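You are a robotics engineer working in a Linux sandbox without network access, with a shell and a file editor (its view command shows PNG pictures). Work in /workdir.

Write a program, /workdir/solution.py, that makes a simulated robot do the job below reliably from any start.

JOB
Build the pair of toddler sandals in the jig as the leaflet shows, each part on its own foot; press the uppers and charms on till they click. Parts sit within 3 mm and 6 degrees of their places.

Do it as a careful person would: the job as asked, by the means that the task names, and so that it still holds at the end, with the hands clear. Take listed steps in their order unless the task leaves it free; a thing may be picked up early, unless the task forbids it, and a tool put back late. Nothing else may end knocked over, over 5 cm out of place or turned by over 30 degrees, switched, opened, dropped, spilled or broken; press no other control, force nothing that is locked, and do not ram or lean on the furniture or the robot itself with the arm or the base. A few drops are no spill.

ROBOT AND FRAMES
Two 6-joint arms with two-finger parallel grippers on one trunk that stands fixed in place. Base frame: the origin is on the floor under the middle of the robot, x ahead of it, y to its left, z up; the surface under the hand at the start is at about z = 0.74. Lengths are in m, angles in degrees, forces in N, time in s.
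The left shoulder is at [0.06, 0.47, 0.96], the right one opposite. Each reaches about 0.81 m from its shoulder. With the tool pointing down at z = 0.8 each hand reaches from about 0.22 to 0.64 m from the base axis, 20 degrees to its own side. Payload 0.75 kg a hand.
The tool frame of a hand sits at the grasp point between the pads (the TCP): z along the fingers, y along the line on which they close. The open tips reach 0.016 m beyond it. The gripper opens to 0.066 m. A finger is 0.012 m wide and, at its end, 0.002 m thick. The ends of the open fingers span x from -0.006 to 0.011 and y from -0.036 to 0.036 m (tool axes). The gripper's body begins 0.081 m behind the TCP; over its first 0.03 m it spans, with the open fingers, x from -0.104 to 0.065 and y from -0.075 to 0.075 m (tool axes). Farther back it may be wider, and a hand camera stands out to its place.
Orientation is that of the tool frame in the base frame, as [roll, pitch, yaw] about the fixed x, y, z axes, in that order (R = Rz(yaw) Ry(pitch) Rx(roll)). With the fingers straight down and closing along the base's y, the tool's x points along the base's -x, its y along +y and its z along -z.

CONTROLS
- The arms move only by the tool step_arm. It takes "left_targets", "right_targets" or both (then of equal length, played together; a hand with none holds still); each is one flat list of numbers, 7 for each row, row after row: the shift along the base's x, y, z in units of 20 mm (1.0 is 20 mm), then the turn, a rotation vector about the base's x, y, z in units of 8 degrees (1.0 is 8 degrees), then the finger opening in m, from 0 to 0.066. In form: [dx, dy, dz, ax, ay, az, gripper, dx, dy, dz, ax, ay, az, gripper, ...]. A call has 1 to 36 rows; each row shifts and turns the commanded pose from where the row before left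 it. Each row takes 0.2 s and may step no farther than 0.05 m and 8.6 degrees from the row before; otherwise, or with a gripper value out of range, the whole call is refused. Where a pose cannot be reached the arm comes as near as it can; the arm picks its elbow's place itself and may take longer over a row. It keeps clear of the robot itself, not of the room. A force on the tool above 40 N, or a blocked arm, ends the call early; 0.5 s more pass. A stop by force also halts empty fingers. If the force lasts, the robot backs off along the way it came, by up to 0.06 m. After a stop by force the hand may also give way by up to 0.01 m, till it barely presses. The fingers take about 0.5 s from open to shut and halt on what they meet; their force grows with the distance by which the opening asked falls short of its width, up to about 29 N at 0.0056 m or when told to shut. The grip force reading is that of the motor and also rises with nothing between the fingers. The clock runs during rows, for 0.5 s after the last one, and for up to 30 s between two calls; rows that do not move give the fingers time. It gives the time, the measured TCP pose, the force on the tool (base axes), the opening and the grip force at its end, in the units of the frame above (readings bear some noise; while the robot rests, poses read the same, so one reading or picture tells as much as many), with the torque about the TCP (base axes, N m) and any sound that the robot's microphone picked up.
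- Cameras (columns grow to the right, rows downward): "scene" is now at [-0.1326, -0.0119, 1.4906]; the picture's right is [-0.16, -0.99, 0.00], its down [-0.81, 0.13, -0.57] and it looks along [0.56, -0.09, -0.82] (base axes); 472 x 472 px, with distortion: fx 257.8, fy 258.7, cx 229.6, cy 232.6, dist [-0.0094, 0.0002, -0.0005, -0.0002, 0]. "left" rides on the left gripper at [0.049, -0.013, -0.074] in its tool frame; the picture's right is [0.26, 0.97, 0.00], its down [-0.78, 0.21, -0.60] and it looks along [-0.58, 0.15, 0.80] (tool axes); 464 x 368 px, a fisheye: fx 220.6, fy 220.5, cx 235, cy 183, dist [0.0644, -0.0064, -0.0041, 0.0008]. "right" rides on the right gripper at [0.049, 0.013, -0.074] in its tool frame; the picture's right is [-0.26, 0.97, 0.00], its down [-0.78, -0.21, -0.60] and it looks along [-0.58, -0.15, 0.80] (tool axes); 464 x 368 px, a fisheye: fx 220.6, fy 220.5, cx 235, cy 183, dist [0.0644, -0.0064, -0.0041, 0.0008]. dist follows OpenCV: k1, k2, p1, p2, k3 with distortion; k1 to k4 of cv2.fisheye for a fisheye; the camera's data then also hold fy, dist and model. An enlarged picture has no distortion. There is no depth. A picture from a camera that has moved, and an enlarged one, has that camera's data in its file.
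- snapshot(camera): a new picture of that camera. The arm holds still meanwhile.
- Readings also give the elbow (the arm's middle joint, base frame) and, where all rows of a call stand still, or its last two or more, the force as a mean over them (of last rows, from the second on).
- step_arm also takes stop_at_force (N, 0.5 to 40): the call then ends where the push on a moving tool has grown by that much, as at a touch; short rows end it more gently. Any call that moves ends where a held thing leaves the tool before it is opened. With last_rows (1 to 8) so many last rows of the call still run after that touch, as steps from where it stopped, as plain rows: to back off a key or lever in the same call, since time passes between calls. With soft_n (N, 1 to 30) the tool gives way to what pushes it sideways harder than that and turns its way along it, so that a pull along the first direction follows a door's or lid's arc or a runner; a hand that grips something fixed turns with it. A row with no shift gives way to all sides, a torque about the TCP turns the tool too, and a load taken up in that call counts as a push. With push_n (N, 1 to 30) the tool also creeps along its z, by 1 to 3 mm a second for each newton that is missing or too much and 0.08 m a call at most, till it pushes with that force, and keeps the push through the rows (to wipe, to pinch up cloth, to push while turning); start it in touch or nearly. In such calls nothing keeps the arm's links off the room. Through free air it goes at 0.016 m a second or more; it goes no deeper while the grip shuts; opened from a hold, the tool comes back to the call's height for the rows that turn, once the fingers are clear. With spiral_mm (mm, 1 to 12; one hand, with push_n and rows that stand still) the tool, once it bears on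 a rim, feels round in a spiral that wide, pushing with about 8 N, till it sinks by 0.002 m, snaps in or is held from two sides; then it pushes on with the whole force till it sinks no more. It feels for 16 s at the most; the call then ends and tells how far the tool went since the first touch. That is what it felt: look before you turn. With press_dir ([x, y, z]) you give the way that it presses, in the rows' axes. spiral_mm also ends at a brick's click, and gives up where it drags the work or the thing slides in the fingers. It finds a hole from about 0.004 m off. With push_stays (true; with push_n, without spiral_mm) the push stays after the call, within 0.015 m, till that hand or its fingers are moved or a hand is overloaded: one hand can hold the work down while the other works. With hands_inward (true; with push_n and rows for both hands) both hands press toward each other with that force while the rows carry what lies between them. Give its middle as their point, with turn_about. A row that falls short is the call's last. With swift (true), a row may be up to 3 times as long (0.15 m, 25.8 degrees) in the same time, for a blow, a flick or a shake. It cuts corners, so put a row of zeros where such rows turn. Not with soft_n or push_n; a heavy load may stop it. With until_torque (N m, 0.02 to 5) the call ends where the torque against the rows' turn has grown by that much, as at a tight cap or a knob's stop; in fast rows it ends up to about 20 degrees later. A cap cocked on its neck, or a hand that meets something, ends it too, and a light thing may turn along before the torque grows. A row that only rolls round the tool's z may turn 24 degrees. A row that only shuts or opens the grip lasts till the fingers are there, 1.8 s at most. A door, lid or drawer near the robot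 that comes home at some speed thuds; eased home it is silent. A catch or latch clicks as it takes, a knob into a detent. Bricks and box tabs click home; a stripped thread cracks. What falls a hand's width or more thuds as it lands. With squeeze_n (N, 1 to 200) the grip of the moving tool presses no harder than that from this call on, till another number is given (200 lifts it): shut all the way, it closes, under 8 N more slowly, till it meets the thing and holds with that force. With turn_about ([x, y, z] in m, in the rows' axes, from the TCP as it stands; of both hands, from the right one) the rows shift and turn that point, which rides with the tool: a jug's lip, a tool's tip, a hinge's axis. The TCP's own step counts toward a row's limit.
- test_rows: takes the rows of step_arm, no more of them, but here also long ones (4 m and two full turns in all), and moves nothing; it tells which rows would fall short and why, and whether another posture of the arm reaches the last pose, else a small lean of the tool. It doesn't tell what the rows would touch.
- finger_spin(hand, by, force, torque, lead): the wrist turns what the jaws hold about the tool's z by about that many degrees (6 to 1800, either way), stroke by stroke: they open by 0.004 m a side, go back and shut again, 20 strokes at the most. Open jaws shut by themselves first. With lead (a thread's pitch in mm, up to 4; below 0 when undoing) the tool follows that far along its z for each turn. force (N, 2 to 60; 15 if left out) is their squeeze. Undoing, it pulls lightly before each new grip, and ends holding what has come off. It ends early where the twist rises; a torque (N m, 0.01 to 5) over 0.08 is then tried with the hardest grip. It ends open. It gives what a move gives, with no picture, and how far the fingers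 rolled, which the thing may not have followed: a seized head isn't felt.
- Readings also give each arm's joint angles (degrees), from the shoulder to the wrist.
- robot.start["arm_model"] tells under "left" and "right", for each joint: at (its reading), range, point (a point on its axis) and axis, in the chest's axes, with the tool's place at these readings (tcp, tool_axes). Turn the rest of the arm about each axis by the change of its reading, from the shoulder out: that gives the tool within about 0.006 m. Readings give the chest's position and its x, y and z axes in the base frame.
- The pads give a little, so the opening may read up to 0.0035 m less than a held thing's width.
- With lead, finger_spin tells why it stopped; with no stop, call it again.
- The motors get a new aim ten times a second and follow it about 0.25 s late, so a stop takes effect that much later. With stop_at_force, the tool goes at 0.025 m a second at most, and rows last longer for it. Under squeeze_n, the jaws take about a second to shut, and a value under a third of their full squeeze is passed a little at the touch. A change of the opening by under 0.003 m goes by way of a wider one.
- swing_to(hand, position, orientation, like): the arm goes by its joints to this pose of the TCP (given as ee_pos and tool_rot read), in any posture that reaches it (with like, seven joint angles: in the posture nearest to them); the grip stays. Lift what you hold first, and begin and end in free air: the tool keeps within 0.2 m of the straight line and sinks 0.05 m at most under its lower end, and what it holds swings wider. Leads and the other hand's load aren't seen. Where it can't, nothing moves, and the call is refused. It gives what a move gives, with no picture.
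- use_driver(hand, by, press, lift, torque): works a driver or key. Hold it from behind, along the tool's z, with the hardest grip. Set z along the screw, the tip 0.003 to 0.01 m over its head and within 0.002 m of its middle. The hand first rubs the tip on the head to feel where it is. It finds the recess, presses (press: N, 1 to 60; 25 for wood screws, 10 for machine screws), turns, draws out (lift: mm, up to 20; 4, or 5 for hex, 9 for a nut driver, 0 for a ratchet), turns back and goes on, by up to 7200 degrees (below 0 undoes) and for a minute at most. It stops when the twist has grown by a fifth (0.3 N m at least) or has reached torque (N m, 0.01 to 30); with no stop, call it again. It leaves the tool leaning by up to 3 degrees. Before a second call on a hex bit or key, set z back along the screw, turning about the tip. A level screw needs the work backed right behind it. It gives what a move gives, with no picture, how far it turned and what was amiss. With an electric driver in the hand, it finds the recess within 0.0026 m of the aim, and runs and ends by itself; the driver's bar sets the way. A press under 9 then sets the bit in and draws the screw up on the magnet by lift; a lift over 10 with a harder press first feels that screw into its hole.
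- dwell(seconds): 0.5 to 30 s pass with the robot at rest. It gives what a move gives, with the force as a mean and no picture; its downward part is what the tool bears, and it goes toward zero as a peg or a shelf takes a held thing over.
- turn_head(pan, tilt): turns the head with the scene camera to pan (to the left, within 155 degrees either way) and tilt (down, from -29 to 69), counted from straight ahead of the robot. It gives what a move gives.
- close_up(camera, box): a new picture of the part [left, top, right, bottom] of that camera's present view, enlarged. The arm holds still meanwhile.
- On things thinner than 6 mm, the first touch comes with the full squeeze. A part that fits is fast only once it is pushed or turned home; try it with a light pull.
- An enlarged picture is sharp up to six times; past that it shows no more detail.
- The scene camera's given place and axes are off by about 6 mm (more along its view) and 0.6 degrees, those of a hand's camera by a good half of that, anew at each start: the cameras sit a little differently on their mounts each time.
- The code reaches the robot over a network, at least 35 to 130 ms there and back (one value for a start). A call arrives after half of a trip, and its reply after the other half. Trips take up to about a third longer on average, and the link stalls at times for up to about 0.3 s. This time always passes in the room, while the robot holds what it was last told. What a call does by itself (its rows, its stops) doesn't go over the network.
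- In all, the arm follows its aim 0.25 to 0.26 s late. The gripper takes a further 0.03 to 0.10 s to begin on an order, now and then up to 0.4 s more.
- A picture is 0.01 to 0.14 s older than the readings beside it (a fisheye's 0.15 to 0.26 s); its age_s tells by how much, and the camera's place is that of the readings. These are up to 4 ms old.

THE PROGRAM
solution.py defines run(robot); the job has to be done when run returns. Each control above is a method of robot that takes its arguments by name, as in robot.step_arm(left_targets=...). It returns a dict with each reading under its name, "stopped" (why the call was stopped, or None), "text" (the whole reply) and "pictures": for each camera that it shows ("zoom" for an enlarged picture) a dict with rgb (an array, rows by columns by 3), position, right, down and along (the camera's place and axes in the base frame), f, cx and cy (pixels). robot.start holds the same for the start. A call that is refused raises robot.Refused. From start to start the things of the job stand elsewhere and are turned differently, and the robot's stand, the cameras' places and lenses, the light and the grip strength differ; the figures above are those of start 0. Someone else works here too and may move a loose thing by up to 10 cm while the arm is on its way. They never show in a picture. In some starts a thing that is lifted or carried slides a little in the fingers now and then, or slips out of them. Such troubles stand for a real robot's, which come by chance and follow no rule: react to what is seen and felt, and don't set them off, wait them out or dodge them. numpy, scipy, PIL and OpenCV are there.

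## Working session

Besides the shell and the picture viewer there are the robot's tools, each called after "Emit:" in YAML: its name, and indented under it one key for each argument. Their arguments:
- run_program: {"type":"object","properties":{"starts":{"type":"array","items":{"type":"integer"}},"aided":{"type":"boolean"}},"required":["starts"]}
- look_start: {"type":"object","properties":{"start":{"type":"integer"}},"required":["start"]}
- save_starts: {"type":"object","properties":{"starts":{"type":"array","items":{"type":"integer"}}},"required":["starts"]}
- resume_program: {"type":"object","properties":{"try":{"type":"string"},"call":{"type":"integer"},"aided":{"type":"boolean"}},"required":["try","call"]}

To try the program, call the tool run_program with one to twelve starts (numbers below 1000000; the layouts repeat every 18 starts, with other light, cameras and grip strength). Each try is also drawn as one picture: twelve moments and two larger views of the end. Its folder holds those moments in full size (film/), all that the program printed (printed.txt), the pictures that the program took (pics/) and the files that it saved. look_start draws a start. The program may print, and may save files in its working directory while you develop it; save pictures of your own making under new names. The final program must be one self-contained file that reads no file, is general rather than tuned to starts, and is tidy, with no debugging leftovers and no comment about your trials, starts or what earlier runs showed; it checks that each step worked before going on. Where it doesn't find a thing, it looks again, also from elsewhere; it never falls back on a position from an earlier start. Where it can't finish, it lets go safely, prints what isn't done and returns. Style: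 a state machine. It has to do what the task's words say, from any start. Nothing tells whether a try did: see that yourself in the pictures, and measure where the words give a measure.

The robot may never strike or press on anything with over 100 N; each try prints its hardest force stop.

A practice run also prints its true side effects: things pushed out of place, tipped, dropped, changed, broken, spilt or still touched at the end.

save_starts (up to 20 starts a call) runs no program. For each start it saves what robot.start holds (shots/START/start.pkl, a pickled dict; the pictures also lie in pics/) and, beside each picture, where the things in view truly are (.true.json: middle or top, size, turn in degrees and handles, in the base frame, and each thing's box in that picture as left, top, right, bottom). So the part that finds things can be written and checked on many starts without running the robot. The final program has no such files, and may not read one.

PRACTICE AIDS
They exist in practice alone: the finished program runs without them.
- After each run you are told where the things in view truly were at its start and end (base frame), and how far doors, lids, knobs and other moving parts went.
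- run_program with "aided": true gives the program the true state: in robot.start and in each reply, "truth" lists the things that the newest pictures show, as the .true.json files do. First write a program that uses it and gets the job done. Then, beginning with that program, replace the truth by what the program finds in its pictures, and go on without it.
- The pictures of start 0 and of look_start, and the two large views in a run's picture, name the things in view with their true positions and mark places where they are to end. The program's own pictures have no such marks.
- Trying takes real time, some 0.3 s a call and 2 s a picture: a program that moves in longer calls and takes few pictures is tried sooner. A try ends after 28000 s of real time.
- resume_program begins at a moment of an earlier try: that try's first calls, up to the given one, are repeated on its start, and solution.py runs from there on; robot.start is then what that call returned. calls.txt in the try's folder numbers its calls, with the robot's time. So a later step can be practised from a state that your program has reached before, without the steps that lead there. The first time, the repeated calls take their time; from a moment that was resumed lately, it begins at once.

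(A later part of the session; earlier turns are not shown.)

```bash
cd /workdir; cat src/10_geometry.py src/20_mesh.py src/30_shapes.py
```

```text
import re
import time
from functools import lru_cache

import cv2
import numpy as np
from scipy.interpolate import CubicSpline, PchipInterpolator
from scipy.linalg import block_diag
from scipy.optimize import linear_sum_assignment
from scipy.spatial import Delaunay
from scipy.spatial.transform import Rotation

# ---------------------------------------------------------------- poses

MM = 0.001
UP = np.array([0.0, 0.0, 1.0])


def turn(axis, degrees):
    """Rotation matrix about the x, y or z axis."""
    c, s = np.cos(np.radians(degrees)), np.sin(np.radians(degrees))
    i, j = {'x': (1, 2), 'y': (2, 0), 'z': (0, 1)}[axis]
    R = np.eye(3)
    R[i, i], R[i, j], R[j, i], R[j, j] = c, -s, s, c
    return R


def pose(position=(0, 0, 0), R=None):
    T = np.eye(4)
    T[:3, 3] = position
    if R is not None:
        T[:3, :3] = R
    return T


def flat(x, y, z, yaw):
    return pose((x, y, z), turn('z', yaw))


def inverse(T):
    return pose(-T[:3, :3].T @ T[:3, 3], T[:3, :3].T)


def apply(T, points):
    return points @ T[:3, :3].T + T[:3, 3]


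def shifted(T, by):
    return pose(T[:3, 3] + by, T[:3, :3])


def twist(d):
    """Pose from a shift (m) and a rotation vector (rad)."""
    return pose(d[:3], cv2.Rodrigues(np.array(d[3:], float))[0])


def untwist(T):
    return np.r_[T[:3, 3], Rotation.from_matrix(T[:3, :3]).as_rotvec()]


def yaw_of(T):
    return np.degrees(np.arctan2(T[1, 0] - T[0, 1], T[0, 0] + T[1, 1]))


def tilt_of(T):
    return np.degrees(np.arccos(np.clip(T[2, 2], -1, 1)))


def wrap(angle, period=360.0):
    return (angle + period / 2) % period - period / 2


def spread(xy, z, tilt, yaw):
    """Uncertainty of a pose along its own axes, given in mm and degrees."""
    return np.r_[np.array([xy, xy, z]) * MM, np.radians([tilt, tilt, yaw])]


def depth_inside(polygon, xy):
    """How far points lie inside a convex polygon; below zero outside."""
    sides = np.roll(polygon, -1, 0) - polygon
    inward = sides[:, ::-1] * (-1, 1) / np.linalg.norm(sides, axis=1, keepdims=True)
    inward *= np.sign(inward[0] @ (polygon.mean(0) - polygon[0]))
    return (xy @ inward.T - (polygon * inward).sum(1)).min(-1)


# ---------------------------------------------------------------- meshes

COLOURS = ('any', 'black', 'grey', 'white', 'brown', 'teal', 'cyan', 'navy', 'orange', 'yellow', 'purple',
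           'pink', 'green', 'red', 'wood')
COLOUR = {name: i for i, name in enumerate(COLOURS)}


def ring(xy, z):
    return np.c_[xy, np.broadcast_to(z, len(xy))]


def oval(centre, a, b=None, n=16):
    t = np.linspace(0, 2 * np.pi, n, endpoint=False)
    return np.asarray(centre) + np.c_[a * np.cos(t), (b or a) * np.sin(t)]


def normals(loop):
    """Outward normals of a loop that runs counter-clockwise."""
    t = np.roll(loop, -1, 0) - np.roll(loop, 1, 0)
    return t[:, ::-1] * (1, -1) / np.linalg.norm(t, axis=1, keepdims=True)


def subdivide(loop, n):
    step = (np.roll(loop, -1, 0) - loop)[:, None] * (np.arange(n) / n)[:, None]
    return (loop[:, None] + step).reshape(-1, loop.shape[1])


class Mesh:
    """Coloured triangles, built in mm. Each edge keeps the far corners of its two faces (-1: always drawn)."""

    def __init__(self):
        self.vertices, self.faces, self.colours, self.edges = [], [], [], []

    def _add(self, points):
        first = sum(len(v) for v in self.vertices)
        self.vertices.append(np.asarray(points, float))
        return first + np.arange(len(points))

    def skin(self, rings, colours, closed=True):
        """A surface through rings of points, with one colour for each band."""
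        rings = np.asarray(rings, float)
        index = self._add(rings.reshape(-1, 3)).reshape(rings.shape[:2])
        if closed:
            index = np.c_[index, index[:, 0]]
        bands, n = index.shape[0] - 1, index.shape[1] - 1
        colours = [colours] * bands if isinstance(colours, str) else colours
        for i in range(bands + 1):
            drawn = i in (0, bands) or colours[i] != colours[i - 1]
            for j in range(n):
                far = (-1, -1) if drawn else (index[i - 1, j], index[i + 1, j + 1])
                self.edges.append((index[i, j], index[i, j + 1], *far))
        for i in range(bands):
            for j in range(n):
                a, b, c, d = index[i, j], index[i, j + 1], index[i + 1, j + 1], index[i + 1, j]
                self.faces += [(a, b, c), (a, c, d)]
                self.colours += [COLOUR[colours[i]]] * 2
                self.edges.append((a, c, b, d))
                self.edges.append((a, d, c, index[i, (j - 1) % n]) if closed or j else (a, d, -1, -1))
            if not closed:
                self.edges.append((index[i, n], index[i + 1, n], -1, -1))

    def sheet(self, loop, place, colour, drawn=False):
        """A filled polygon, put at a height or mapped onto a surface by a function."""
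        index = self._add(place(loop) if callable(place) else ring(loop, place))
        contour = loop.astype(np.float32)
        for triangle in Delaunay(loop, qhull_options='QJ').simplices:
            if cv2.pointPolygonTest(contour, tuple(loop[triangle].mean(0)), True) > 1e-3:
                self.faces.append(tuple(index[triangle]))
                self.colours.append(COLOUR[colour])
        if drawn:
            self.edges += [(a, b, -1, -1) for a, b in zip(index, np.roll(index, -1))]

    def prism(self, loop, low, high, colour, side=None):
        self.skin([ring(loop, low), ring(loop, high)], side or colour)
        self.sheet(loop, high, colour)

    def post(self, centre, profile, colour, n=10):
        """A round post with a profile of (radius, height) pairs."""
        self.skin([ring(oval(centre, r, n=n), z) for r, z in profile], colour)
        self.sheet(oval(centre, profile[-1][0], n=n), profile[-1][1], colour)

    def letter(self, foot, layout, place, colour, ground):
        """Prints L or R so that it reads rightly once the mesh of a right foot is mirrored."""
        x, y, height, width, slant = layout
        stretch = np.array([(width if foot == 'L' else -width, 0), (slant, height)])
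        for k, name in enumerate(['glyph L'] if foot == 'L' else ['glyph R', 'glyph R eye']):
            points = subdivide(S[name].reshape(-1, 2) / 20, 2 if foot == 'R' else 3) @ stretch + (x, y)
            self.sheet(points, lambda xy: place(xy, 0.06 * (k + 1)), ground if k else colour, drawn=True)

    def finish(self, foot='L', origin=(0, 0, 0)):
        self.vertices = (np.concatenate(self.vertices) - origin) * MM * ((1, 1, 1) if foot == 'L' else (-1, 1, 1))
        self.faces, self.colours, self.edges = np.array(self.faces), np.array(self.colours), np.array(self.edges)
        self.low, self.high = self.vertices.min(0), self.vertices.max(0)
        self.middle = (self.low + self.high) / 2
        self.radius = np.linalg.norm(self.vertices - self.middle, axis=1).max()
        return self

    @lru_cache(maxsize=None)
    def cloud(self, spacing):
        """Points spread over the surface, and their colours."""
        corners = self.vertices[self.faces]
        area = np.linalg.norm(np.cross(corners[:, 1] - corners[:, 0], corners[:, 2] - corners[:, 0]), axis=1) / 2
        chance = np.random.default_rng(0)
        face = chance.choice(len(area), int(6 * area.sum() / spacing ** 2), p=area / area.sum())
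        points = np.einsum('nk,nkj->nj', chance.dirichlet((1, 1, 1), len(face)), corners[face])
        _, first = np.unique(np.round(points / spacing) @ (1, 1e3, 1e6), return_index=True)
        return points[first], self.colours[face[first]]


# ---------------------------------------------------------------- the parts' shapes
# All in mm for the left foot, in the axes of its sole: x to the right, y to the toe. The right foot is its mirror.

#PARAMS
THICK = 8.0


def sole_outline(n=96):
    points = np.reshape(S['outline'], (-1, 2))
    spline = CubicSpline(np.arange(len(points) + 1), np.r_[points, points[:1]], bc_type='periodic')
    return spline(np.linspace(0, len(points), n, endpoint=False))


def pegs():
    return np.reshape(S['pegs'], (3, 2, 2))


def level(z):
    return lambda xy, lift: ring(xy, z + lift)


def sole_mesh(kind, foot):
    mesh = Mesh()
    colour = {'outsole': 'brown', 'midsole': 'white', 'footbed': 'teal'}[kind]
    mesh.prism(sole_outline(), 0, THICK, colour, 'any' if kind == 'midsole' else None)
    mesh.letter(foot, S['sole letter ' + foot], level(THICK), 'black' if kind == 'midsole' else 'white', colour)
    peg, shoulder, tip, hole = S['peg']
    for centre in pegs().reshape(-1, 2):
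        if kind == 'outsole':
            mesh.post(centre, [(peg, THICK), (peg, shoulder), (0.5, tip)], colour, n=8)
        else:
            mesh.sheet(oval(centre, hole, n=12), THICK + 0.05, 'any', drawn=True)
    if kind == 'midsole':
        for x, y, a, b in (S['ball hole'], S['heel hole']):
            mesh.sheet(oval((x, y), a, b, 32), THICK + 0.05, 'any', drawn=True)
    return mesh.finish(foot)


def cushion_mesh(kind):
    mesh = Mesh()
    colour = 'yellow' if kind == 'ball cushion' else 'purple'
    profile = [(0.7, 0), (0, 0.7), (0, THICK - 0.7), (0.7, THICK + 0.1)]
    mesh.skin([ring(oval((0, 0), *(S[kind] - inset), n=40), z) for inset, z in profile], colour)
    mesh.sheet(oval((0, 0), *(S[kind] - 0.7), n=40), THICK + 0.1, colour)
    return mesh.finish()


def charm_outline(kind):
    """A charm as it is worn. The radii of a lobed one run from the middle of a lobe to the notch beside it."""
    _, lobes, first_lobe = CHARMS[kind]
    if kind == 'heart':
        t = np.linspace(2 * np.pi, 0, 48, endpoint=False)
        wide, tall, lift = S[kind]
        rise = 13 * np.cos(t) - 5 * np.cos(2 * t) - 2 * np.cos(3 * t) - np.cos(4 * t)
        return np.c_[wide * 16 * np.sin(t) ** 3, tall * rise + lift]
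    period = np.r_[S[kind], S[kind][-2:0:-1]]
    angles = np.radians(first_lobe) + np.linspace(0, 2 * np.pi, len(period) * lobes, endpoint=False)
    return np.tile(period, lobes)[:, None] * np.c_[np.cos(angles), np.sin(angles)]


def charm_mesh(kind):
    mesh = Mesh()
    mesh.prism(charm_outline(kind), 0, THICK, CHARMS[kind][0])
    return mesh.finish()


CHARMS = {'clover': ('green', 4, 45), 'star': ('yellow', 5, 90), 'flower': ('pink', 6, 0), 'heart': ('red', 1, -90)}


def add_sockets(mesh, row, colour):
    radius, height = S['socket']
    for centre in pegs()[row]:
        mesh.post(centre, [(radius, 0), (radius, height)], colour, n=12)


def arched_mesh(kind, foot):
    """A toe cap or strap: arches across the sole, lined and trimmed in cyan, with a stud on top."""
    colour, row = ('navy', 0) if kind == 'toe cap' else ('orange', 1)
    stations = np.reshape(S[kind], (-1, 4))
    ys = stations[:, 0]
    section = PchipInterpolator(ys, stations[:, 1:])
    power, wall, trim, front_trim = S[kind + ' shell']
    t = np.linspace(0, np.pi, 21)
    t = t - 0.35 * np.sin(2 * t)
    across, up = np.sign(np.cos(t)) * np.abs(np.cos(t)) ** (2 / power), np.abs(np.sin(t)) ** (2 / power)

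    def arch(y, inset=0.0):
        left, right, height = section(y)
        half = (right - left) / 2 - inset
        return np.c_[(left + right) / 2 + half * across, np.full(len(t), y), max(height - inset, 0.1) * up]

    def on_top(xy, lift):
        left, right, height = section(xy[:, 1]).T
        u = np.abs(2 * xy[:, 0] - left - right) / (right - left)
        return ring(xy, height * (1 - u ** power) ** (1 / power) + lift)

    inner = np.r_[ys[0], ys[0] + trim, (ys[:-1] + ys[1:]) / 2, ys[1:-1], ys[-1] - front_trim, ys[-1]]
    inner = np.sort(inner)
    mesh = Mesh()
    outside = ['cyan'] + [colour] * (len(inner) - 3) + ['cyan']
    mesh.skin([arch(ys[0], wall)] + [arch(y) for y in inner] + [arch(y, wall) for y in ys[::-1]],
              ['cyan'] + outside + ['cyan'] * len(ys), closed=False)
    add_sockets(mesh, row, colour)
    x, y, seat = S[kind + ' stud']
    disc, stud, shoulder, tip = S['stud']
    mesh.post((x, y), [(disc, seat - 4), (disc, seat)], colour, n=16)  #DISC
    mesh.post((x, y), [(stud, seat), (stud, seat + shoulder), (stud / 2, seat + tip)], colour)  #STUD
    for layout in S[kind + ' letters ' + foot].reshape(2, -1):
        mesh.letter(foot, layout, on_top, 'white', colour)
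    return mesh.finish(foot, (x, y, 0))


def heel_cup_mesh(foot):
    """An upright wall round the heel."""
    table = np.reshape(S['heel cup'], (-1, 3))
    path = CubicSpline(np.arange(len(table)), table)(np.linspace(0, len(table) - 1, 2 * len(table) - 1))
    tangent = np.gradient(path[:, :2], axis=0)
    out = tangent[:, ::-1] * (1, -1) / np.linalg.norm(tangent, axis=1, keepdims=True)
    wall, trim, lean = S['heel cup shell']
    xy, top = path[:, :2], path[:, 2]
    high = xy + out * (lean * top / 40)[:, None]
    rings = [ring(xy, 0), ring(high, top - trim), ring(high, top), ring(high - wall * out, top), ring(xy - wall * out, 0)]
    mesh = Mesh()
    mesh.skin(rings, ['navy', 'cyan', 'cyan', 'cyan'], closed=False)
    add_sockets(mesh, 2, 'navy')
    back = np.abs(xy[:, 0]) < 19

    def on_back(xz, lift):
        return np.c_[xz[:, 0], np.interp(xz[:, 0], xy[back, 0], xy[back, 1]) - lean * xz[:, 1] / 40 - 0.2 - lift, xz[:, 1]]

    mesh.letter(foot, S['heel cup letter ' + foot], on_back, 'white', 'navy')
    return mesh.finish(foot, (*pegs()[2].mean(0), 0))


def jig_mesh():
    """The jig's plate with its printed outlines."""
    mesh = Mesh()
    half_x, half_y, thick, foot_x, foot_y, line = S['jig']
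    plate = np.array([(-half_x, -half_y), (half_x, -half_y), (half_x, half_y), (-half_x, half_y)])
    mesh.prism(plate, -thick, 0, 'grey')
    outline = sole_outline()
    width = S['jig line'][0]
    for foot, side in (('L', 1), ('R', -1)):
        bands = [(outline + d * normals(outline) + (-foot_x, foot_y)) * (side, 1) for d in (line - width, line + width)]
        mesh.skin([ring(band, 0.05) for band in bands], 'white')
    for centre in S['jig pins'].reshape(-1, 2):
        mesh.post(centre, S['jig pin'].reshape(-1, 2), 'any', n=8)
    left, right = S['jig letters'].reshape(2, -1)
    mesh.letter('L', left, level(0), 'white', 'grey')
    mesh.letter('R', right, lambda xy, lift: ring(xy * (-1, 1), lift), 'white', 'grey')
    return mesh.finish(origin=(0, 0, -thick))


@lru_cache(maxsize=None)
def mesh_for(kind, foot):
    return jig_mesh() if kind == 'jig' else part_mesh(kind, foot)


def part_mesh(kind, foot):
    if kind in ('outsole', 'midsole', 'footbed'):
        return sole_mesh(kind, foot)
    if kind in ('toe cap', 'strap'):
        return arched_mesh(kind, foot)
    if kind == 'heel cup':
        return heel_cup_mesh(foot)
    return charm_mesh(kind) if kind in CHARMS else cushion_mesh(kind)


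def finger_sections(opening):
    """Cross-sections of both fingers in the tool's axes, from the tip back."""
    z, back, front, inner, outer = np.reshape(S['finger'], (-1, 5)).T
    corners = np.array([(back, inner, z), (front, inner, z), (front, outer, z), (back, outer, z)]).transpose(2, 0, 1)
    return [(corners + (0, opening / MM / 2, 0)) * (1, side, 1) for side in (1, -1)]


def fingers_mesh(opening):
    mesh = Mesh()
    for sections in finger_sections(opening):
        mesh.skin(np.r_[[np.tile(sections[0].mean(0), (4, 1)) + 0.01 * (sections[0] - sections[0].mean(0))], sections], 'black')
    return mesh.finish()
```

```bash
cd /workdir; cat src/40_vision.py src/45_find.py
```

```text
# ---------------------------------------------------------------- pictures and colours

WOOD = np.array([200.0, 165.0, 112.0])
# hue and its tolerance, then the ranges of saturation and of brightness, in a picture balanced on the table's wood
LOOKS = np.array([
    (0, 999, -1, 2, -1, 9),              # any
    (0, 999, -1, 2, -1, 0.24),           # black
    (0, 999, -1, 0.4, 0.1, 0.55),        # grey
    (0, 999, -1, 0.27, 0.5, 9),          # white
    (28, 8, 0.6, 2, 0.1, 0.78),          # brown
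    (181, 14, 0.35, 2, 0.12, 9),         # teal
    (192, 14, 0.35, 2, 0.12, 9),         # cyan
    (232, 20, 0.35, 2, 0.08, 9),         # navy
    (19, 9, 0.55, 2, 0.25, 9),           # orange
    (50, 9, 0.45, 2, 0.15, 9),           # yellow
    (274, 20, 0.22, 2, 0.08, 9),         # purple
    (340, 20, 0.17, 0.68, 0.15, 9),      # pink
    (125, 35, 0.22, 2, 0.1, 9),          # green
    (358, 11, 0.5, 2, 0.12, 9),          # red
    (36, 9, 0.27, 0.6, 0.35, 9),         # wood
], np.float32)


def likeness(hsv, colour):
    """How well pixels match a colour, from 0 to 1. The colour may be an array that fits the pixels' shape."""
    hue, tolerance, s_low, s_high, v_low, v_high = np.moveaxis(LOOKS[colour], -1, 0)
    h, s, v = hsv[..., 0], hsv[..., 1], hsv[..., 2]
    return (np.clip(0.5 + (tolerance - np.abs(wrap(h - hue))) / (0.7 * np.minimum(tolerance, 20)), 0, 1)
            * np.clip(0.5 + np.minimum(s - s_low, s_high - s) / 0.12, 0, 1)
            * np.clip(0.5 + np.minimum(v - v_low, v_high - v) / 0.1, 0, 1))


def wood_gain(rgb):
    """Gains that give the table's wood its standard colour, or None where too little wood is in view."""
    pixels = rgb[::3, ::3].reshape(-1, 1, 3).astype(np.float32)
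    h, s, v = cv2.cvtColor(pixels, cv2.COLOR_RGB2HSV)[:, 0].T
    woody = (h > 12) & (h < 62) & (s > 0.2) & (s < 0.66) & (v > 60)
    if woody.mean() < 0.06:
        return None
    return WOOD / np.median(pixels[woody & (v >= np.median(v[woody])), 0], axis=0)


class Picture:
    """One picture; `mount` is the camera's pose in the frame that carries it."""

    def __init__(self, data, gain=None):
        self.raw = data['rgb']
        self.size = np.array(self.raw.shape[1::-1])
        self.focal = np.array([data['f'], data.get('fy', data['f'])], float)
        self.centre = np.array([data['cx'], data['cy']], float)
        self.dist = data.get('dist')
        self.fisheye = data.get('model') == 'fisheye'
        axes = np.array([data['right'], data['down'], data['along']], float).T
        self.stated = pose(data['position'], Rotation.from_matrix(axes).as_matrix())
        self.mount = self.stated
        self.gain = wood_gain(self.raw) if gain is None else gain
        if self.gain is None:
            self.gain = np.ones(3)
        self.rgb = (self.raw * (self.gain / 255)).astype(np.float32)
        self._maps = {}

    def colour_map(self, colour):
        if colour not in self._maps:
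            self._maps[colour] = likeness(cv2.cvtColor(self.rgb, cv2.COLOR_RGB2HSV), colour)
        return self._maps[colour]

    def ground(self, eye, pixels, height):
        """Where the rays of some pixels meet a level plane."""
        camera = eye @ self.mount
        rays = self.rays(np.asarray(pixels, float)) @ camera[:3, :3].T
        return camera[:3, 3] + rays * (height - camera[2, 3]) / np.minimum(rays[..., 2:], -1e-3)

    def where(self, eye, points):
        return self.project(apply(inverse(eye @ self.mount), np.asarray(points, float)))

    def sharpness(self, eye, point):
        """Pixels to the metre at a point."""
        return self.focal[0] / np.linalg.norm((eye @ self.mount)[:3, 3] - point)

    def colour_maps(self, colours, pad):
        return np.array([np.pad(cv2.GaussianBlur(self.colour_map(c), (0, 0), 1.0), pad) for c in colours])

    def _bent(self, angle):
        """Distance from the picture's centre, in focal lengths, of a ray at this angle to the axis."""
        if self.fisheye:
            return angle * np.polyval([*self.dist[::-1], 1], angle ** 2)
        r = np.tan(np.minimum(angle, 1.4))
        return r if self.dist is None else r * np.polyval([self.dist[1], self.dist[0], 1], np.minimum(r, 2) ** 2)

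    def project(self, points):
        """Pixels of points given in the camera's axes."""
        r = np.maximum(np.hypot(points[..., 0], points[..., 1]), 1e-12)
        scale = self._bent(np.minimum(np.arctan2(r, points[..., 2]), 1.5)) / r
        return self.centre + self.focal * points[..., :2] * scale[..., None]

    def rays(self, pixels):
        xy = (pixels - self.centre) / self.focal
        r = np.maximum(np.hypot(xy[..., 0], xy[..., 1]), 1e-12)
        table = np.linspace(0, 1.4, 2000)
        angle = np.interp(r, self._bent(table), table)
        return np.concatenate([xy * (np.sin(angle) / r)[..., None], np.cos(angle)[..., None]], -1)

    def shows(self, pixels, margin=3):
        inside = ((pixels > margin) & (pixels < self.size - 1 - margin)).all(-1)
        return inside & (np.linalg.norm(pixels - self.centre, axis=-1) < 1.12 * self.focal[0]) if self.fisheye else inside

    def sample(self, pixels):
        pixels = pixels.astype(np.float32)
        return cv2.remap(self.rgb, pixels[..., 0], pixels[..., 1], cv2.INTER_LINEAR, borderMode=cv2.BORDER_REPLICATE)


# ---------------------------------------------------------------- fitting meshes to pictures

class Body:
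    """A mesh at a pose, in the room or (carried) in the frame that carries the camera.

    `doubt` tells how far a fit may move it; None holds it fixed. A mute body only hides others."""

    def __init__(self, mesh, T, doubt=None, carried=False, mute=False):
        self.mesh, self.T, self.prior, self.doubt, self.carried, self.mute = mesh, T, T, doubt, carried, mute
        self.seen, self.support = 0, 0.0

    def middle(self):
        return apply(self.T, self.mesh.middle)

    def in_camera(self, picture, eye):
        return inverse(picture.mount) @ (self.T if self.carried else inverse(eye) @ self.T)


def cast(rays, bodies, poses):
    """Distance, colour and body index of the first thing that each ray meets."""
    depth = np.full(len(rays), np.inf)
    colour, owner = np.zeros(len(rays), int), np.full(len(rays), -1)
    for k, (body, T) in enumerate(zip(bodies, poses)):
        mesh = body.mesh
        middle = apply(T, mesh.middle)
        near = np.flatnonzero(middle @ middle - (rays @ middle) ** 2 < mesh.radius ** 2)
        if not len(near):
            continue
        a, b, c = apply(T, mesh.vertices)[mesh.faces].transpose(1, 0, 2)
        sides = np.array([np.cross(a, b), np.cross(b, c), np.cross(c, a)])
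        volume = np.einsum('ij,ij->i', sides[0], c)
        sides = (sides * np.sign(volume)[:, None]).transpose(0, 2, 1).astype(np.float32)
        for chunk in np.array_split(near, 1 + len(near) * len(volume) // 400000):
            d = rays[chunk].astype(np.float32)
            u, v, w = d @ sides[0], d @ sides[1], d @ sides[2]
            i, j = np.nonzero(np.minimum(np.minimum(u, v), w) > 0)
            t = np.abs(volume[j]) / (u[i, j] + v[i, j] + w[i, j])
            order = np.argsort(-t)
            i, j, t = chunk[i[order]], j[order], t[order]
            nearer = t < depth[i]
            depth[i[nearer]], colour[i[nearer]], owner[i[nearer]] = t[nearer], mesh.colours[j[nearer]], k
    return depth, colour, owner


class Edges:
    """Points on the bodies' visible colour edges in one picture."""

    def __init__(self, picture, eye, bodies, spacing=4.0):
        poses = [body.in_camera(picture, eye) for body in bodies]
        found = [self._candidates(picture, k, body.mesh, T, spacing)
                 for k, (body, T) in enumerate(zip(bodies, poses)) if not body.mute]
        owner, ends, share, local, point, pixel, normal = (np.concatenate(column) for column in zip(*found))
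        rays = picture.rays(np.concatenate([pixel + k * normal for k in (0, -0.3, 0.3, -2, 2)]))
        depth, colour, hit = (a.reshape(5, -1) for a in cast(rays, bodies, poses))
        keep = (depth[0] > np.linalg.norm(point, axis=1) - 0.4 * MM) & (colour[1] != colour[2])
        keep &= ~np.array([body.mute for body in bodies] + [False])[hit[1:3]].any(0)
        colour[1:3] *= colour[1:3] == colour[3:]  # the colour of a thin band is blurred away
        keep &= ((hit[1:3] == owner) & (colour[1:3] > 0)).any(0)
        rank = np.where((hit == owner) & (colour > 0), LOOKS[colour, 4], -9)
        swap = rank[2] > rank[1]
        self.picture, self.owner, self.local = picture, owner[keep], local[keep]
        self.ends, self.share = ends[keep], share[keep]
        self.normal = np.where(swap[:, None], -normal, normal)[keep]
        self.inside, self.outside = np.where(swap, colour[2], colour[1])[keep], np.where(swap, colour[1], colour[2])[keep]
        # glare, blur and errors in size swell each colour of a body by a common amount
        patches, self.patch = np.unique(self.owner * len(COLOURS) + self.inside, return_inverse=True)
        self.swell = np.zeros(len(patches))
        self.per_mm = picture.focal[0] * MM / np.linalg.norm(point[keep], axis=1)
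        self.swell_firmness = 1 / (0.4 ** 2 + (0.15 * np.bincount(self.patch, self.per_mm) / np.bincount(self.patch)) ** 2)

    @staticmethod
    def _candidates(picture, k, mesh, T, spacing):
        v = apply(T, mesh.vertices)
        a, b, c, d = mesh.edges.T
        plane = np.cross(v[a], v[b])
        drawn = (c < 0) | (np.einsum('ij,ij->i', plane, v[c]) * np.einsum('ij,ij->i', plane, v[d]) > 0)
        ends = mesh.edges[drawn & (v[a, 2] > 0.005) & (v[b, 2] > 0.005), :2]
        length = np.linalg.norm(picture.project(v[ends[:, 0]]) - picture.project(v[ends[:, 1]]), axis=1)
        run = np.r_[0, np.cumsum(np.minimum(length, 600))]
        at = np.arange(spacing / 2, run[-1], spacing)
        which = np.searchsorted(run, at) - 1
        ends, share = ends[which], ((at - run[which]) / np.diff(run)[which])[:, None]
        local = mesh.vertices[ends[:, 0]] * (1 - share) + mesh.vertices[ends[:, 1]] * share
        point = apply(T, local)
        pixel = picture.project(point)
        along = picture.project(point + 0.01 * (v[ends[:, 1]] - v[ends[:, 0]])) - pixel
        normal = along[:, ::-1] * (1, -1) / np.maximum(np.linalg.norm(along, axis=1, keepdims=True), 1e-12)
        keep = picture.shows(pixel)
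        return [column[keep] for column in (np.full(len(at), k), ends, share, local, point, pixel, normal)]

    def locate(self, eye, bodies):
        self.poses = np.array([body.in_camera(self.picture, eye) for body in bodies])[self.owner]
        self.point = np.einsum('nij,nj->ni', self.poses[:, :3, :3], self.local) + self.poses[:, :3, 3]
        self.pixel = self.picture.project(self.point)

    def search(self, reach):
        """Looks across each edge for the step between its two colours."""
        gap = 4
        offsets = np.arange(-reach - gap / 2, reach + gap / 2 + 0.1, 0.5)
        line = self.pixel[:, None] + offsets[:, None] * self.normal[:, None]
        side = (self.normal[:, ::-1] * (1, -1))[:, None]
        rgb = sum(self.picture.sample(line + k * side) for k in (-0.8, 0, 0.8)) / 3
        hsv = cv2.cvtColor(rgb, cv2.COLOR_RGB2HSV)
        slope = np.linalg.norm(rgb[:, 2:] - rgb[:, :-2], axis=2)
        before, here, after = (slope[:, gap - 1 + k:len(offsets) - gap - 1 + k] for k in (-1, 0, 1))
        inner, outer = likeness(hsv, self.inside[:, None]), likeness(hsv, self.outside[:, None])
        n = here.shape[1]
        inner_here = np.maximum(inner[:, :n], inner[:, 2:n + 2])
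        inner_there = np.minimum(inner[:, -n:], inner[:, -n - 2:-2])
        outer_there = np.maximum(outer[:, -n:], outer[:, -n - 2:-2])
        match = inner_here * (1 - 0.85 * inner_there) * (0.4 + 0.6 * outer_there)
        strength = np.minimum(here / 0.05, 1) * match * (here >= before) * (here > after)
        offsets = offsets[gap:-gap]
        best = (strength * np.sqrt(here) * np.exp(-(offsets / reach) ** 2)).argmax(1)
        before, here, after, self.weight = (a[np.arange(len(best)), best] for a in (before, here, after, strength))
        fine = 0.25 * (after - before) / np.maximum(2 * here - before - after, 1e-9)
        self.found = self.pixel + (offsets[best] + np.clip(fine, -0.25, 0.25))[:, None] * self.normal

    def slide(self, span, step=2):
        """The shift in the picture that puts most edges on their colours, and the share that it puts there."""
        pad = span + 8
        maps = self.picture.colour_maps(np.unique(self.inside), pad)
        layer = np.searchsorted(np.unique(self.inside), self.inside)[:, None]
        shifts = np.mgrid[-span:span + 1:step, -span:span + 1:step].reshape(2, -1).T
        score = 0
        for sign in (1, -1):
            x, y = np.round(self.pixel - sign * 2.5 * self.normal + pad).astype(int).T
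            score = score + sign * maps[layer, y[:, None] + shifts[:, 1], x[:, None] + shifts[:, 0]].mean(0)
        best = (score * (1 - 0.15 * (shifts ** 2).sum(1) / max(span, 1) ** 2)).argmax()
        return shifts[best], score[best]

    def misses(self):
        return np.einsum('ij,ij->i', self.found - self.pixel, self.normal)

    def in_place(self):
        return (self.weight > 0.15) & (np.abs(self.misses() - self.swell[self.patch]) < np.maximum(1.2, 0.3 * self.per_mm))

    def slopes(self):
        """Change of each edge's position in the picture with the point's place in the camera's axes."""
        moved = self.picture.project(self.point[:, None] + 1e-5 * np.eye(3))
        return np.einsum('nkj,nj->nk', moved - self.pixel[:, None], self.normal) / 1e-5


def fit(pictures, eye, doubt, bodies, reaches=(10, 6, 4, 2.5), spacing=4.0):
    """Moves the camera's carrier (`eye`) and the bodies till their edges lie on those in the pictures.

    Returns the eye's pose and its covariance. Each body is told how many edge points it has in view
    (`seen`) and which share of them was found in place (`support`)."""
    prior = eye
    variances = [np.eye(6) * 1e-14 if d is None else np.diag(d ** 2) if d.ndim == 1 else d
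                 for d in [doubt] + [b.doubt for b in bodies]]
    doubts = np.sqrt(np.concatenate([np.diag(v) for v in variances]))
    firmness = block_diag(*[np.linalg.inv(v) for v in variances])
    in_room = np.array([not body.carried for body in bodies])
    for reach in reaches:
        sets = [Edges(picture, eye, bodies, spacing) for picture in pictures]
        sets = [edges for edges in sets if len(edges.owner)]
        for edges in sets:
            edges.locate(eye, bodies)
            edges.search(reach)
        for scale in (reach / 2, reach / 4, reach / 6):
            offset = np.concatenate([untwist(inverse(prior) @ eye)] + [untwist(inverse(b.prior) @ b.T) for b in bodies])
            normal, pull = firmness.copy(), -firmness @ offset
            for edges in sets:
                miss, slope = edges.misses(), edges.slopes()
                rows = np.zeros((len(miss), len(bodies) + 1, 6))
                g = slope @ edges.picture.mount[:3, :3].T
                rows[:, 0] = -np.c_[g, np.cross(apply(edges.picture.mount, edges.point), g)] * in_room[edges.owner, None]
                g = np.einsum('ni,nij->nj', slope, edges.poses[:, :3, :3])
                rows[np.arange(len(miss)), edges.owner + 1] = np.c_[g, np.cross(edges.local, g)]
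                rows = rows.reshape(len(miss), -1)
                patches = np.eye(len(edges.swell))[edges.patch]
                for _ in range(2):
                    weight = edges.weight / (1 + ((miss - edges.swell[edges.patch]) / scale) ** 2) / max(1.0, scale) ** 2
                    total = weight @ patches + edges.swell_firmness
                    edges.swell = (weight * miss) @ patches / total
                shared = patches.T @ (rows * weight[:, None])
                normal += rows.T @ (rows * weight[:, None]) - shared.T @ (shared / total[:, None])
                pull += rows.T @ (miss * weight) - shared.T @ edges.swell
            covariance = np.linalg.inv(normal * np.outer(doubts, doubts)) * np.outer(doubts, doubts)
            steps = (covariance @ pull).reshape(-1, 6)
            eye = eye @ twist(steps[0])
            for body, step in zip(bodies, steps[1:]):
                body.T = body.T @ twist(step)
            for edges in sets:
                edges.locate(eye, bodies)
    for k, body in enumerate(bodies):
        good = [edges.in_place()[edges.owner == k] for edges in sets]
        good = np.concatenate(good + [np.zeros(0, bool)])
        body.seen, body.support = len(good), good.mean() if len(good) else 0.0
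        body.error = np.sqrt(np.diag(covariance)[6 * k + 6:6 * k + 12])
    return eye, covariance[:6, :6]


def aim(picture, eye, bodies, span):
    """Turns the eye so that the bodies in the room fall roughly where the picture shows them."""
    edges = Edges(picture, eye, bodies, spacing=6.0)
    if len(edges.owner) < 8:
        return eye
    edges.locate(eye, bodies)
    shift, _ = edges.slide(span)
    middle = np.median(edges.pixel, axis=0)
    was, now = picture.rays(np.array([middle, middle + shift]))
    return eye @ picture.mount @ twist(np.r_[0, 0, 0, np.cross(now, was)]) @ inverse(picture.mount)


# ---------------------------------------------------------------- finding things

TABLE = 0.74
# the colour of each kind of thing, and the turn after which it looks the same again
KINDS = {'jig': ('grey', 360), 'toe cap': ('navy', 360), 'heel cup': ('navy', 360), 'strap': ('orange', 360),
         'footbed': ('teal', 360), 'outsole': ('brown', 360), 'midsole': ('white', 360),
         'ball cushion': ('yellow', 180), 'heel cushion': ('purple', 180),
         'clover': ('green', 90), 'star': ('yellow', 72), 'flower': ('pink', 60), 'heart': ('red', 360)}
SOLES, CUSHIONS = ('outsole', 'midsole', 'footbed'), ('ball cushion', 'heel cushion')
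UPPERS = ('toe cap', 'heel cup', 'strap')


def feet_of(kind):
    return 'LR' if kind in SOLES + UPPERS else 'L'


def stencil(picture, eye, mesh, T, shrink):
    """The mesh's colours as a shrunk picture would show them (-1: uncovered), and the patch's top left pixel."""
    points, colours = mesh.cloud(mesh.radius / 45)
    points = apply(inverse(eye @ picture.mount) @ T, points)
    order = np.argsort(-np.einsum('ij,ij->i', points, points))
    pixels = np.round((picture.project(points[order]) + 0.5) / shrink - 0.5).astype(int)
    corner = pixels.min(0) - 4
    x, y = (pixels - corner).T
    patch = np.full((y.max() + 5, x.max() + 5), -1, np.int8)
    patch[y, x] = colours[order]
    return patch, corner


def outline_mask(picture, eye, bodies, grow):
    """The pixels that some bodies cover, grown by a few."""
    mask = np.zeros(picture.size[::-1], np.uint8)
    for body in bodies:
        points = apply(body.in_camera(picture, eye), body.mesh.vertices)
        pixels = np.round(picture.project(points)).astype(np.int32)
        for face in body.mesh.faces[picture.shows(pixels, -300)[body.mesh.faces].all(1) & (points[body.mesh.faces, 2] > 0.005).all(1)]:
            cv2.fillConvexPoly(mask, pixels[face], 1)
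    return cv2.dilate(mask, np.ones((2 * grow + 1,) * 2, np.uint8)) > 0


def lying(mesh, xy, R, floor=TABLE):
    """The pose of a mesh that rests on a level floor, turned by R, with its middle above xy."""
    middle = R @ mesh.middle
    return pose((xy[0] - middle[0], xy[1] - middle[1], floor - (mesh.vertices @ R[2]).min()), R)


def rough_matches(picture, eye, kind, mesh, poses, span):
    """Slides each pose of a mesh by up to `span` to where its colours match best; gives (score, pose), best first."""
    spot = apply(poses[0], mesh.middle)
    sharpness = picture.sharpness(eye, spot)
    shrink = max(1.0, sharpness * mesh.radius / 32)
    reach = int(sharpness * span / shrink) + 1
    pad = 200
    maps = {c: np.pad(cv2.resize(np.float32(picture.colour_map(c)), None, fx=1 / shrink, fy=1 / shrink, interpolation=cv2.INTER_AREA), pad)
            for c in np.unique(mesh.colours) if c}
    main = COLOUR[KINDS[kind][0]]
    found = []
    for T in poses:
        patch, corner = stencil(picture, eye, mesh, T, shrink)
        low, high = corner + pad - reach, corner + pad + reach + patch.shape[::-1]
        if (low < 0).any() or (high > maps[main].shape[::-1]).any():
            continue
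        covered = cv2.morphologyEx((patch >= 0).astype(np.uint8), cv2.MORPH_CLOSE, np.ones((2, 2), np.uint8))
        rim = cv2.dilate(covered, np.ones((7, 7), np.uint8)) > covered
        score = sum(cv2.matchTemplate(image[low[1]:high[1], low[0]:high[0]],
                                      np.float32((patch == c) - (c == main) * 1.5 * rim), cv2.TM_CCORR)
                    for c, image in maps.items()) / (patch > 0).sum()
        _, best, _, at = cv2.minMaxLoc(score)
        middle = apply(T, mesh.middle)
        moved = picture.ground(eye, picture.where(eye, middle) + (np.array(at) - reach) * shrink, middle[2])
        found.append((best, shifted(T, moved - middle)))
    return sorted(found, key=lambda match: -match[0])


def identify(picture, eye, kind, foot, xy, span, others=(), floor=TABLE, lies=(np.eye(3),)):
    """The body of this kind and foot that best fits the picture near xy; its `score` tells how well."""
    mesh, period = mesh_for(kind, foot), KINDS[kind][1]
    poses = [lying(mesh, xy, turn('z', yaw) @ lie, floor) for lie in lies for yaw in np.arange(0, period, 12)]
    tried = []
    for rough, T in rough_matches(picture, eye, kind, mesh, poses, span):
        if len(tried) == (4 if kind in UPPERS + ('jig',) else 2) or rough < max([0.2] + [0.7 * b.rough for b in tried]):
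            break
        if all(np.degrees(np.linalg.norm(untwist(inverse(b.T) @ T)[3:])) > 25 for b in tried):
            body = Body(mesh, T, flat_doubt(T, 4, 30 if kind in CUSHIONS else 10, z=8 if kind == 'jig' else 0.02))
            step = max(1.0, picture.sharpness(eye, T[:3, 3]) * MM)
            fit([picture], eye, None, [body, *others], (6 * step, 4 * step, 3, 2.5), spacing=3 if mesh.radius < 0.05 else 5)
            body.kind, body.foot, body.rough, body.score = kind, foot, rough, body.support + 0.3 * rough
            tried.append(body)
    return max(tried, key=lambda b: b.score, default=None)


def flat_doubt(T, xy, yaw, z=0.02, tilt=0.02):
    """Covariance of a pose that can slide and turn on a level surface."""
    R = block_diag(T[:3, :3].T, T[:3, :3].T)
    return R @ np.diag(spread(xy, z, tilt, yaw) ** 2) @ R.T


def blobs(mask, least):
    """The innermost pixel of each patch of a mask that has at least so many pixels, largest first."""
    count, labels, stats, _ = cv2.connectedComponentsWithStats(mask.astype(np.uint8))
    depth = cv2.GaussianBlur(mask.astype(np.float32), (0, 0), 6)
    order = [k for k in np.argsort(-stats[:, 4]) if k and stats[k, 4] >= least]
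    return [np.unravel_index((depth * (labels == k)).argmax(), mask.shape)[::-1] for k in order]


def largest(mask):
    contours, _ = cv2.findContours(mask.astype(np.uint8), cv2.RETR_EXTERNAL, cv2.CHAIN_APPROX_NONE)
    return max(contours, key=cv2.contourArea)[:, 0] if contours else None


def find_furniture(picture, eye):
    """The corners of the table's top, and the two lower corners of the leaflet (None where it isn't seen)."""
    cell = 0.004
    grid = np.stack([*np.meshgrid(np.arange(0.05, 1.15, cell), np.arange(-1.0, 1.0, cell), indexing='ij')], -1)
    pixels = picture.where(eye, np.dstack([grid, np.full(grid.shape[:2], TABLE)]))
    hsv = cv2.cvtColor(picture.sample(pixels), cv2.COLOR_RGB2HSV)
    wood = (likeness(hsv, COLOUR['wood']) > 0.4) & picture.shows(pixels)
    top = largest(cv2.morphologyEx(wood.astype(np.uint8), cv2.MORPH_OPEN, np.ones((3, 3), np.uint8)))
    if top is None:
        return None, None
    corners = cv2.boxPoints(cv2.minAreaRect(top))
    inside = cv2.fillConvexPoly(np.zeros(wood.shape, np.uint8), np.round(corners).astype(np.int32), 1) > 0
    paper = largest(cv2.morphologyEx(((hsv[..., 1] < 0.2) & (hsv[..., 2] > 0.45) & inside).astype(np.uint8), cv2.MORPH_CLOSE, np.ones((2, 2), np.uint8)))
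    table = grid[0, 0] + corners[:, ::-1].astype(float) * cell
    if paper is None:
        return table, None
    sheet = cv2.fillPoly(np.zeros(wood.shape, np.uint8), [paper], 1)
    sheet = cv2.morphologyEx(cv2.morphologyEx(sheet, cv2.MORPH_CLOSE, np.ones((1, 25), np.uint8)), cv2.MORPH_OPEN, np.ones((3, 45), np.uint8))
    points = grid[sheet > 0]
    if not len(points):
        return table, None
    return table, np.array([points[(points @ (-2, side)).argmax()] for side in (1, -1)])


def refind_held(pictures, eye, body, others):
    """Finds a part that has slid between the fingers."""
    reach = min(body.mesh.radius / 3, 0.012)
    tries = [Body(body.mesh, pose((x * reach, 0, z * reach)) @ body.prior, 4 * body.doubt, carried=True)
             for x in (-1, -0.5, 0, 0.5, 1) for z in (0, 0.5)]
    for trial in tries:
        fit(pictures[:1], eye, None, [trial, *(b for b in others if b.carried)], (10, 6, 4, 2.5), spacing=6)
    best = max(tries, key=lambda trial: trial.support)
    if best.support > body.support + 0.1:
        body.T = body.prior = best.T
```

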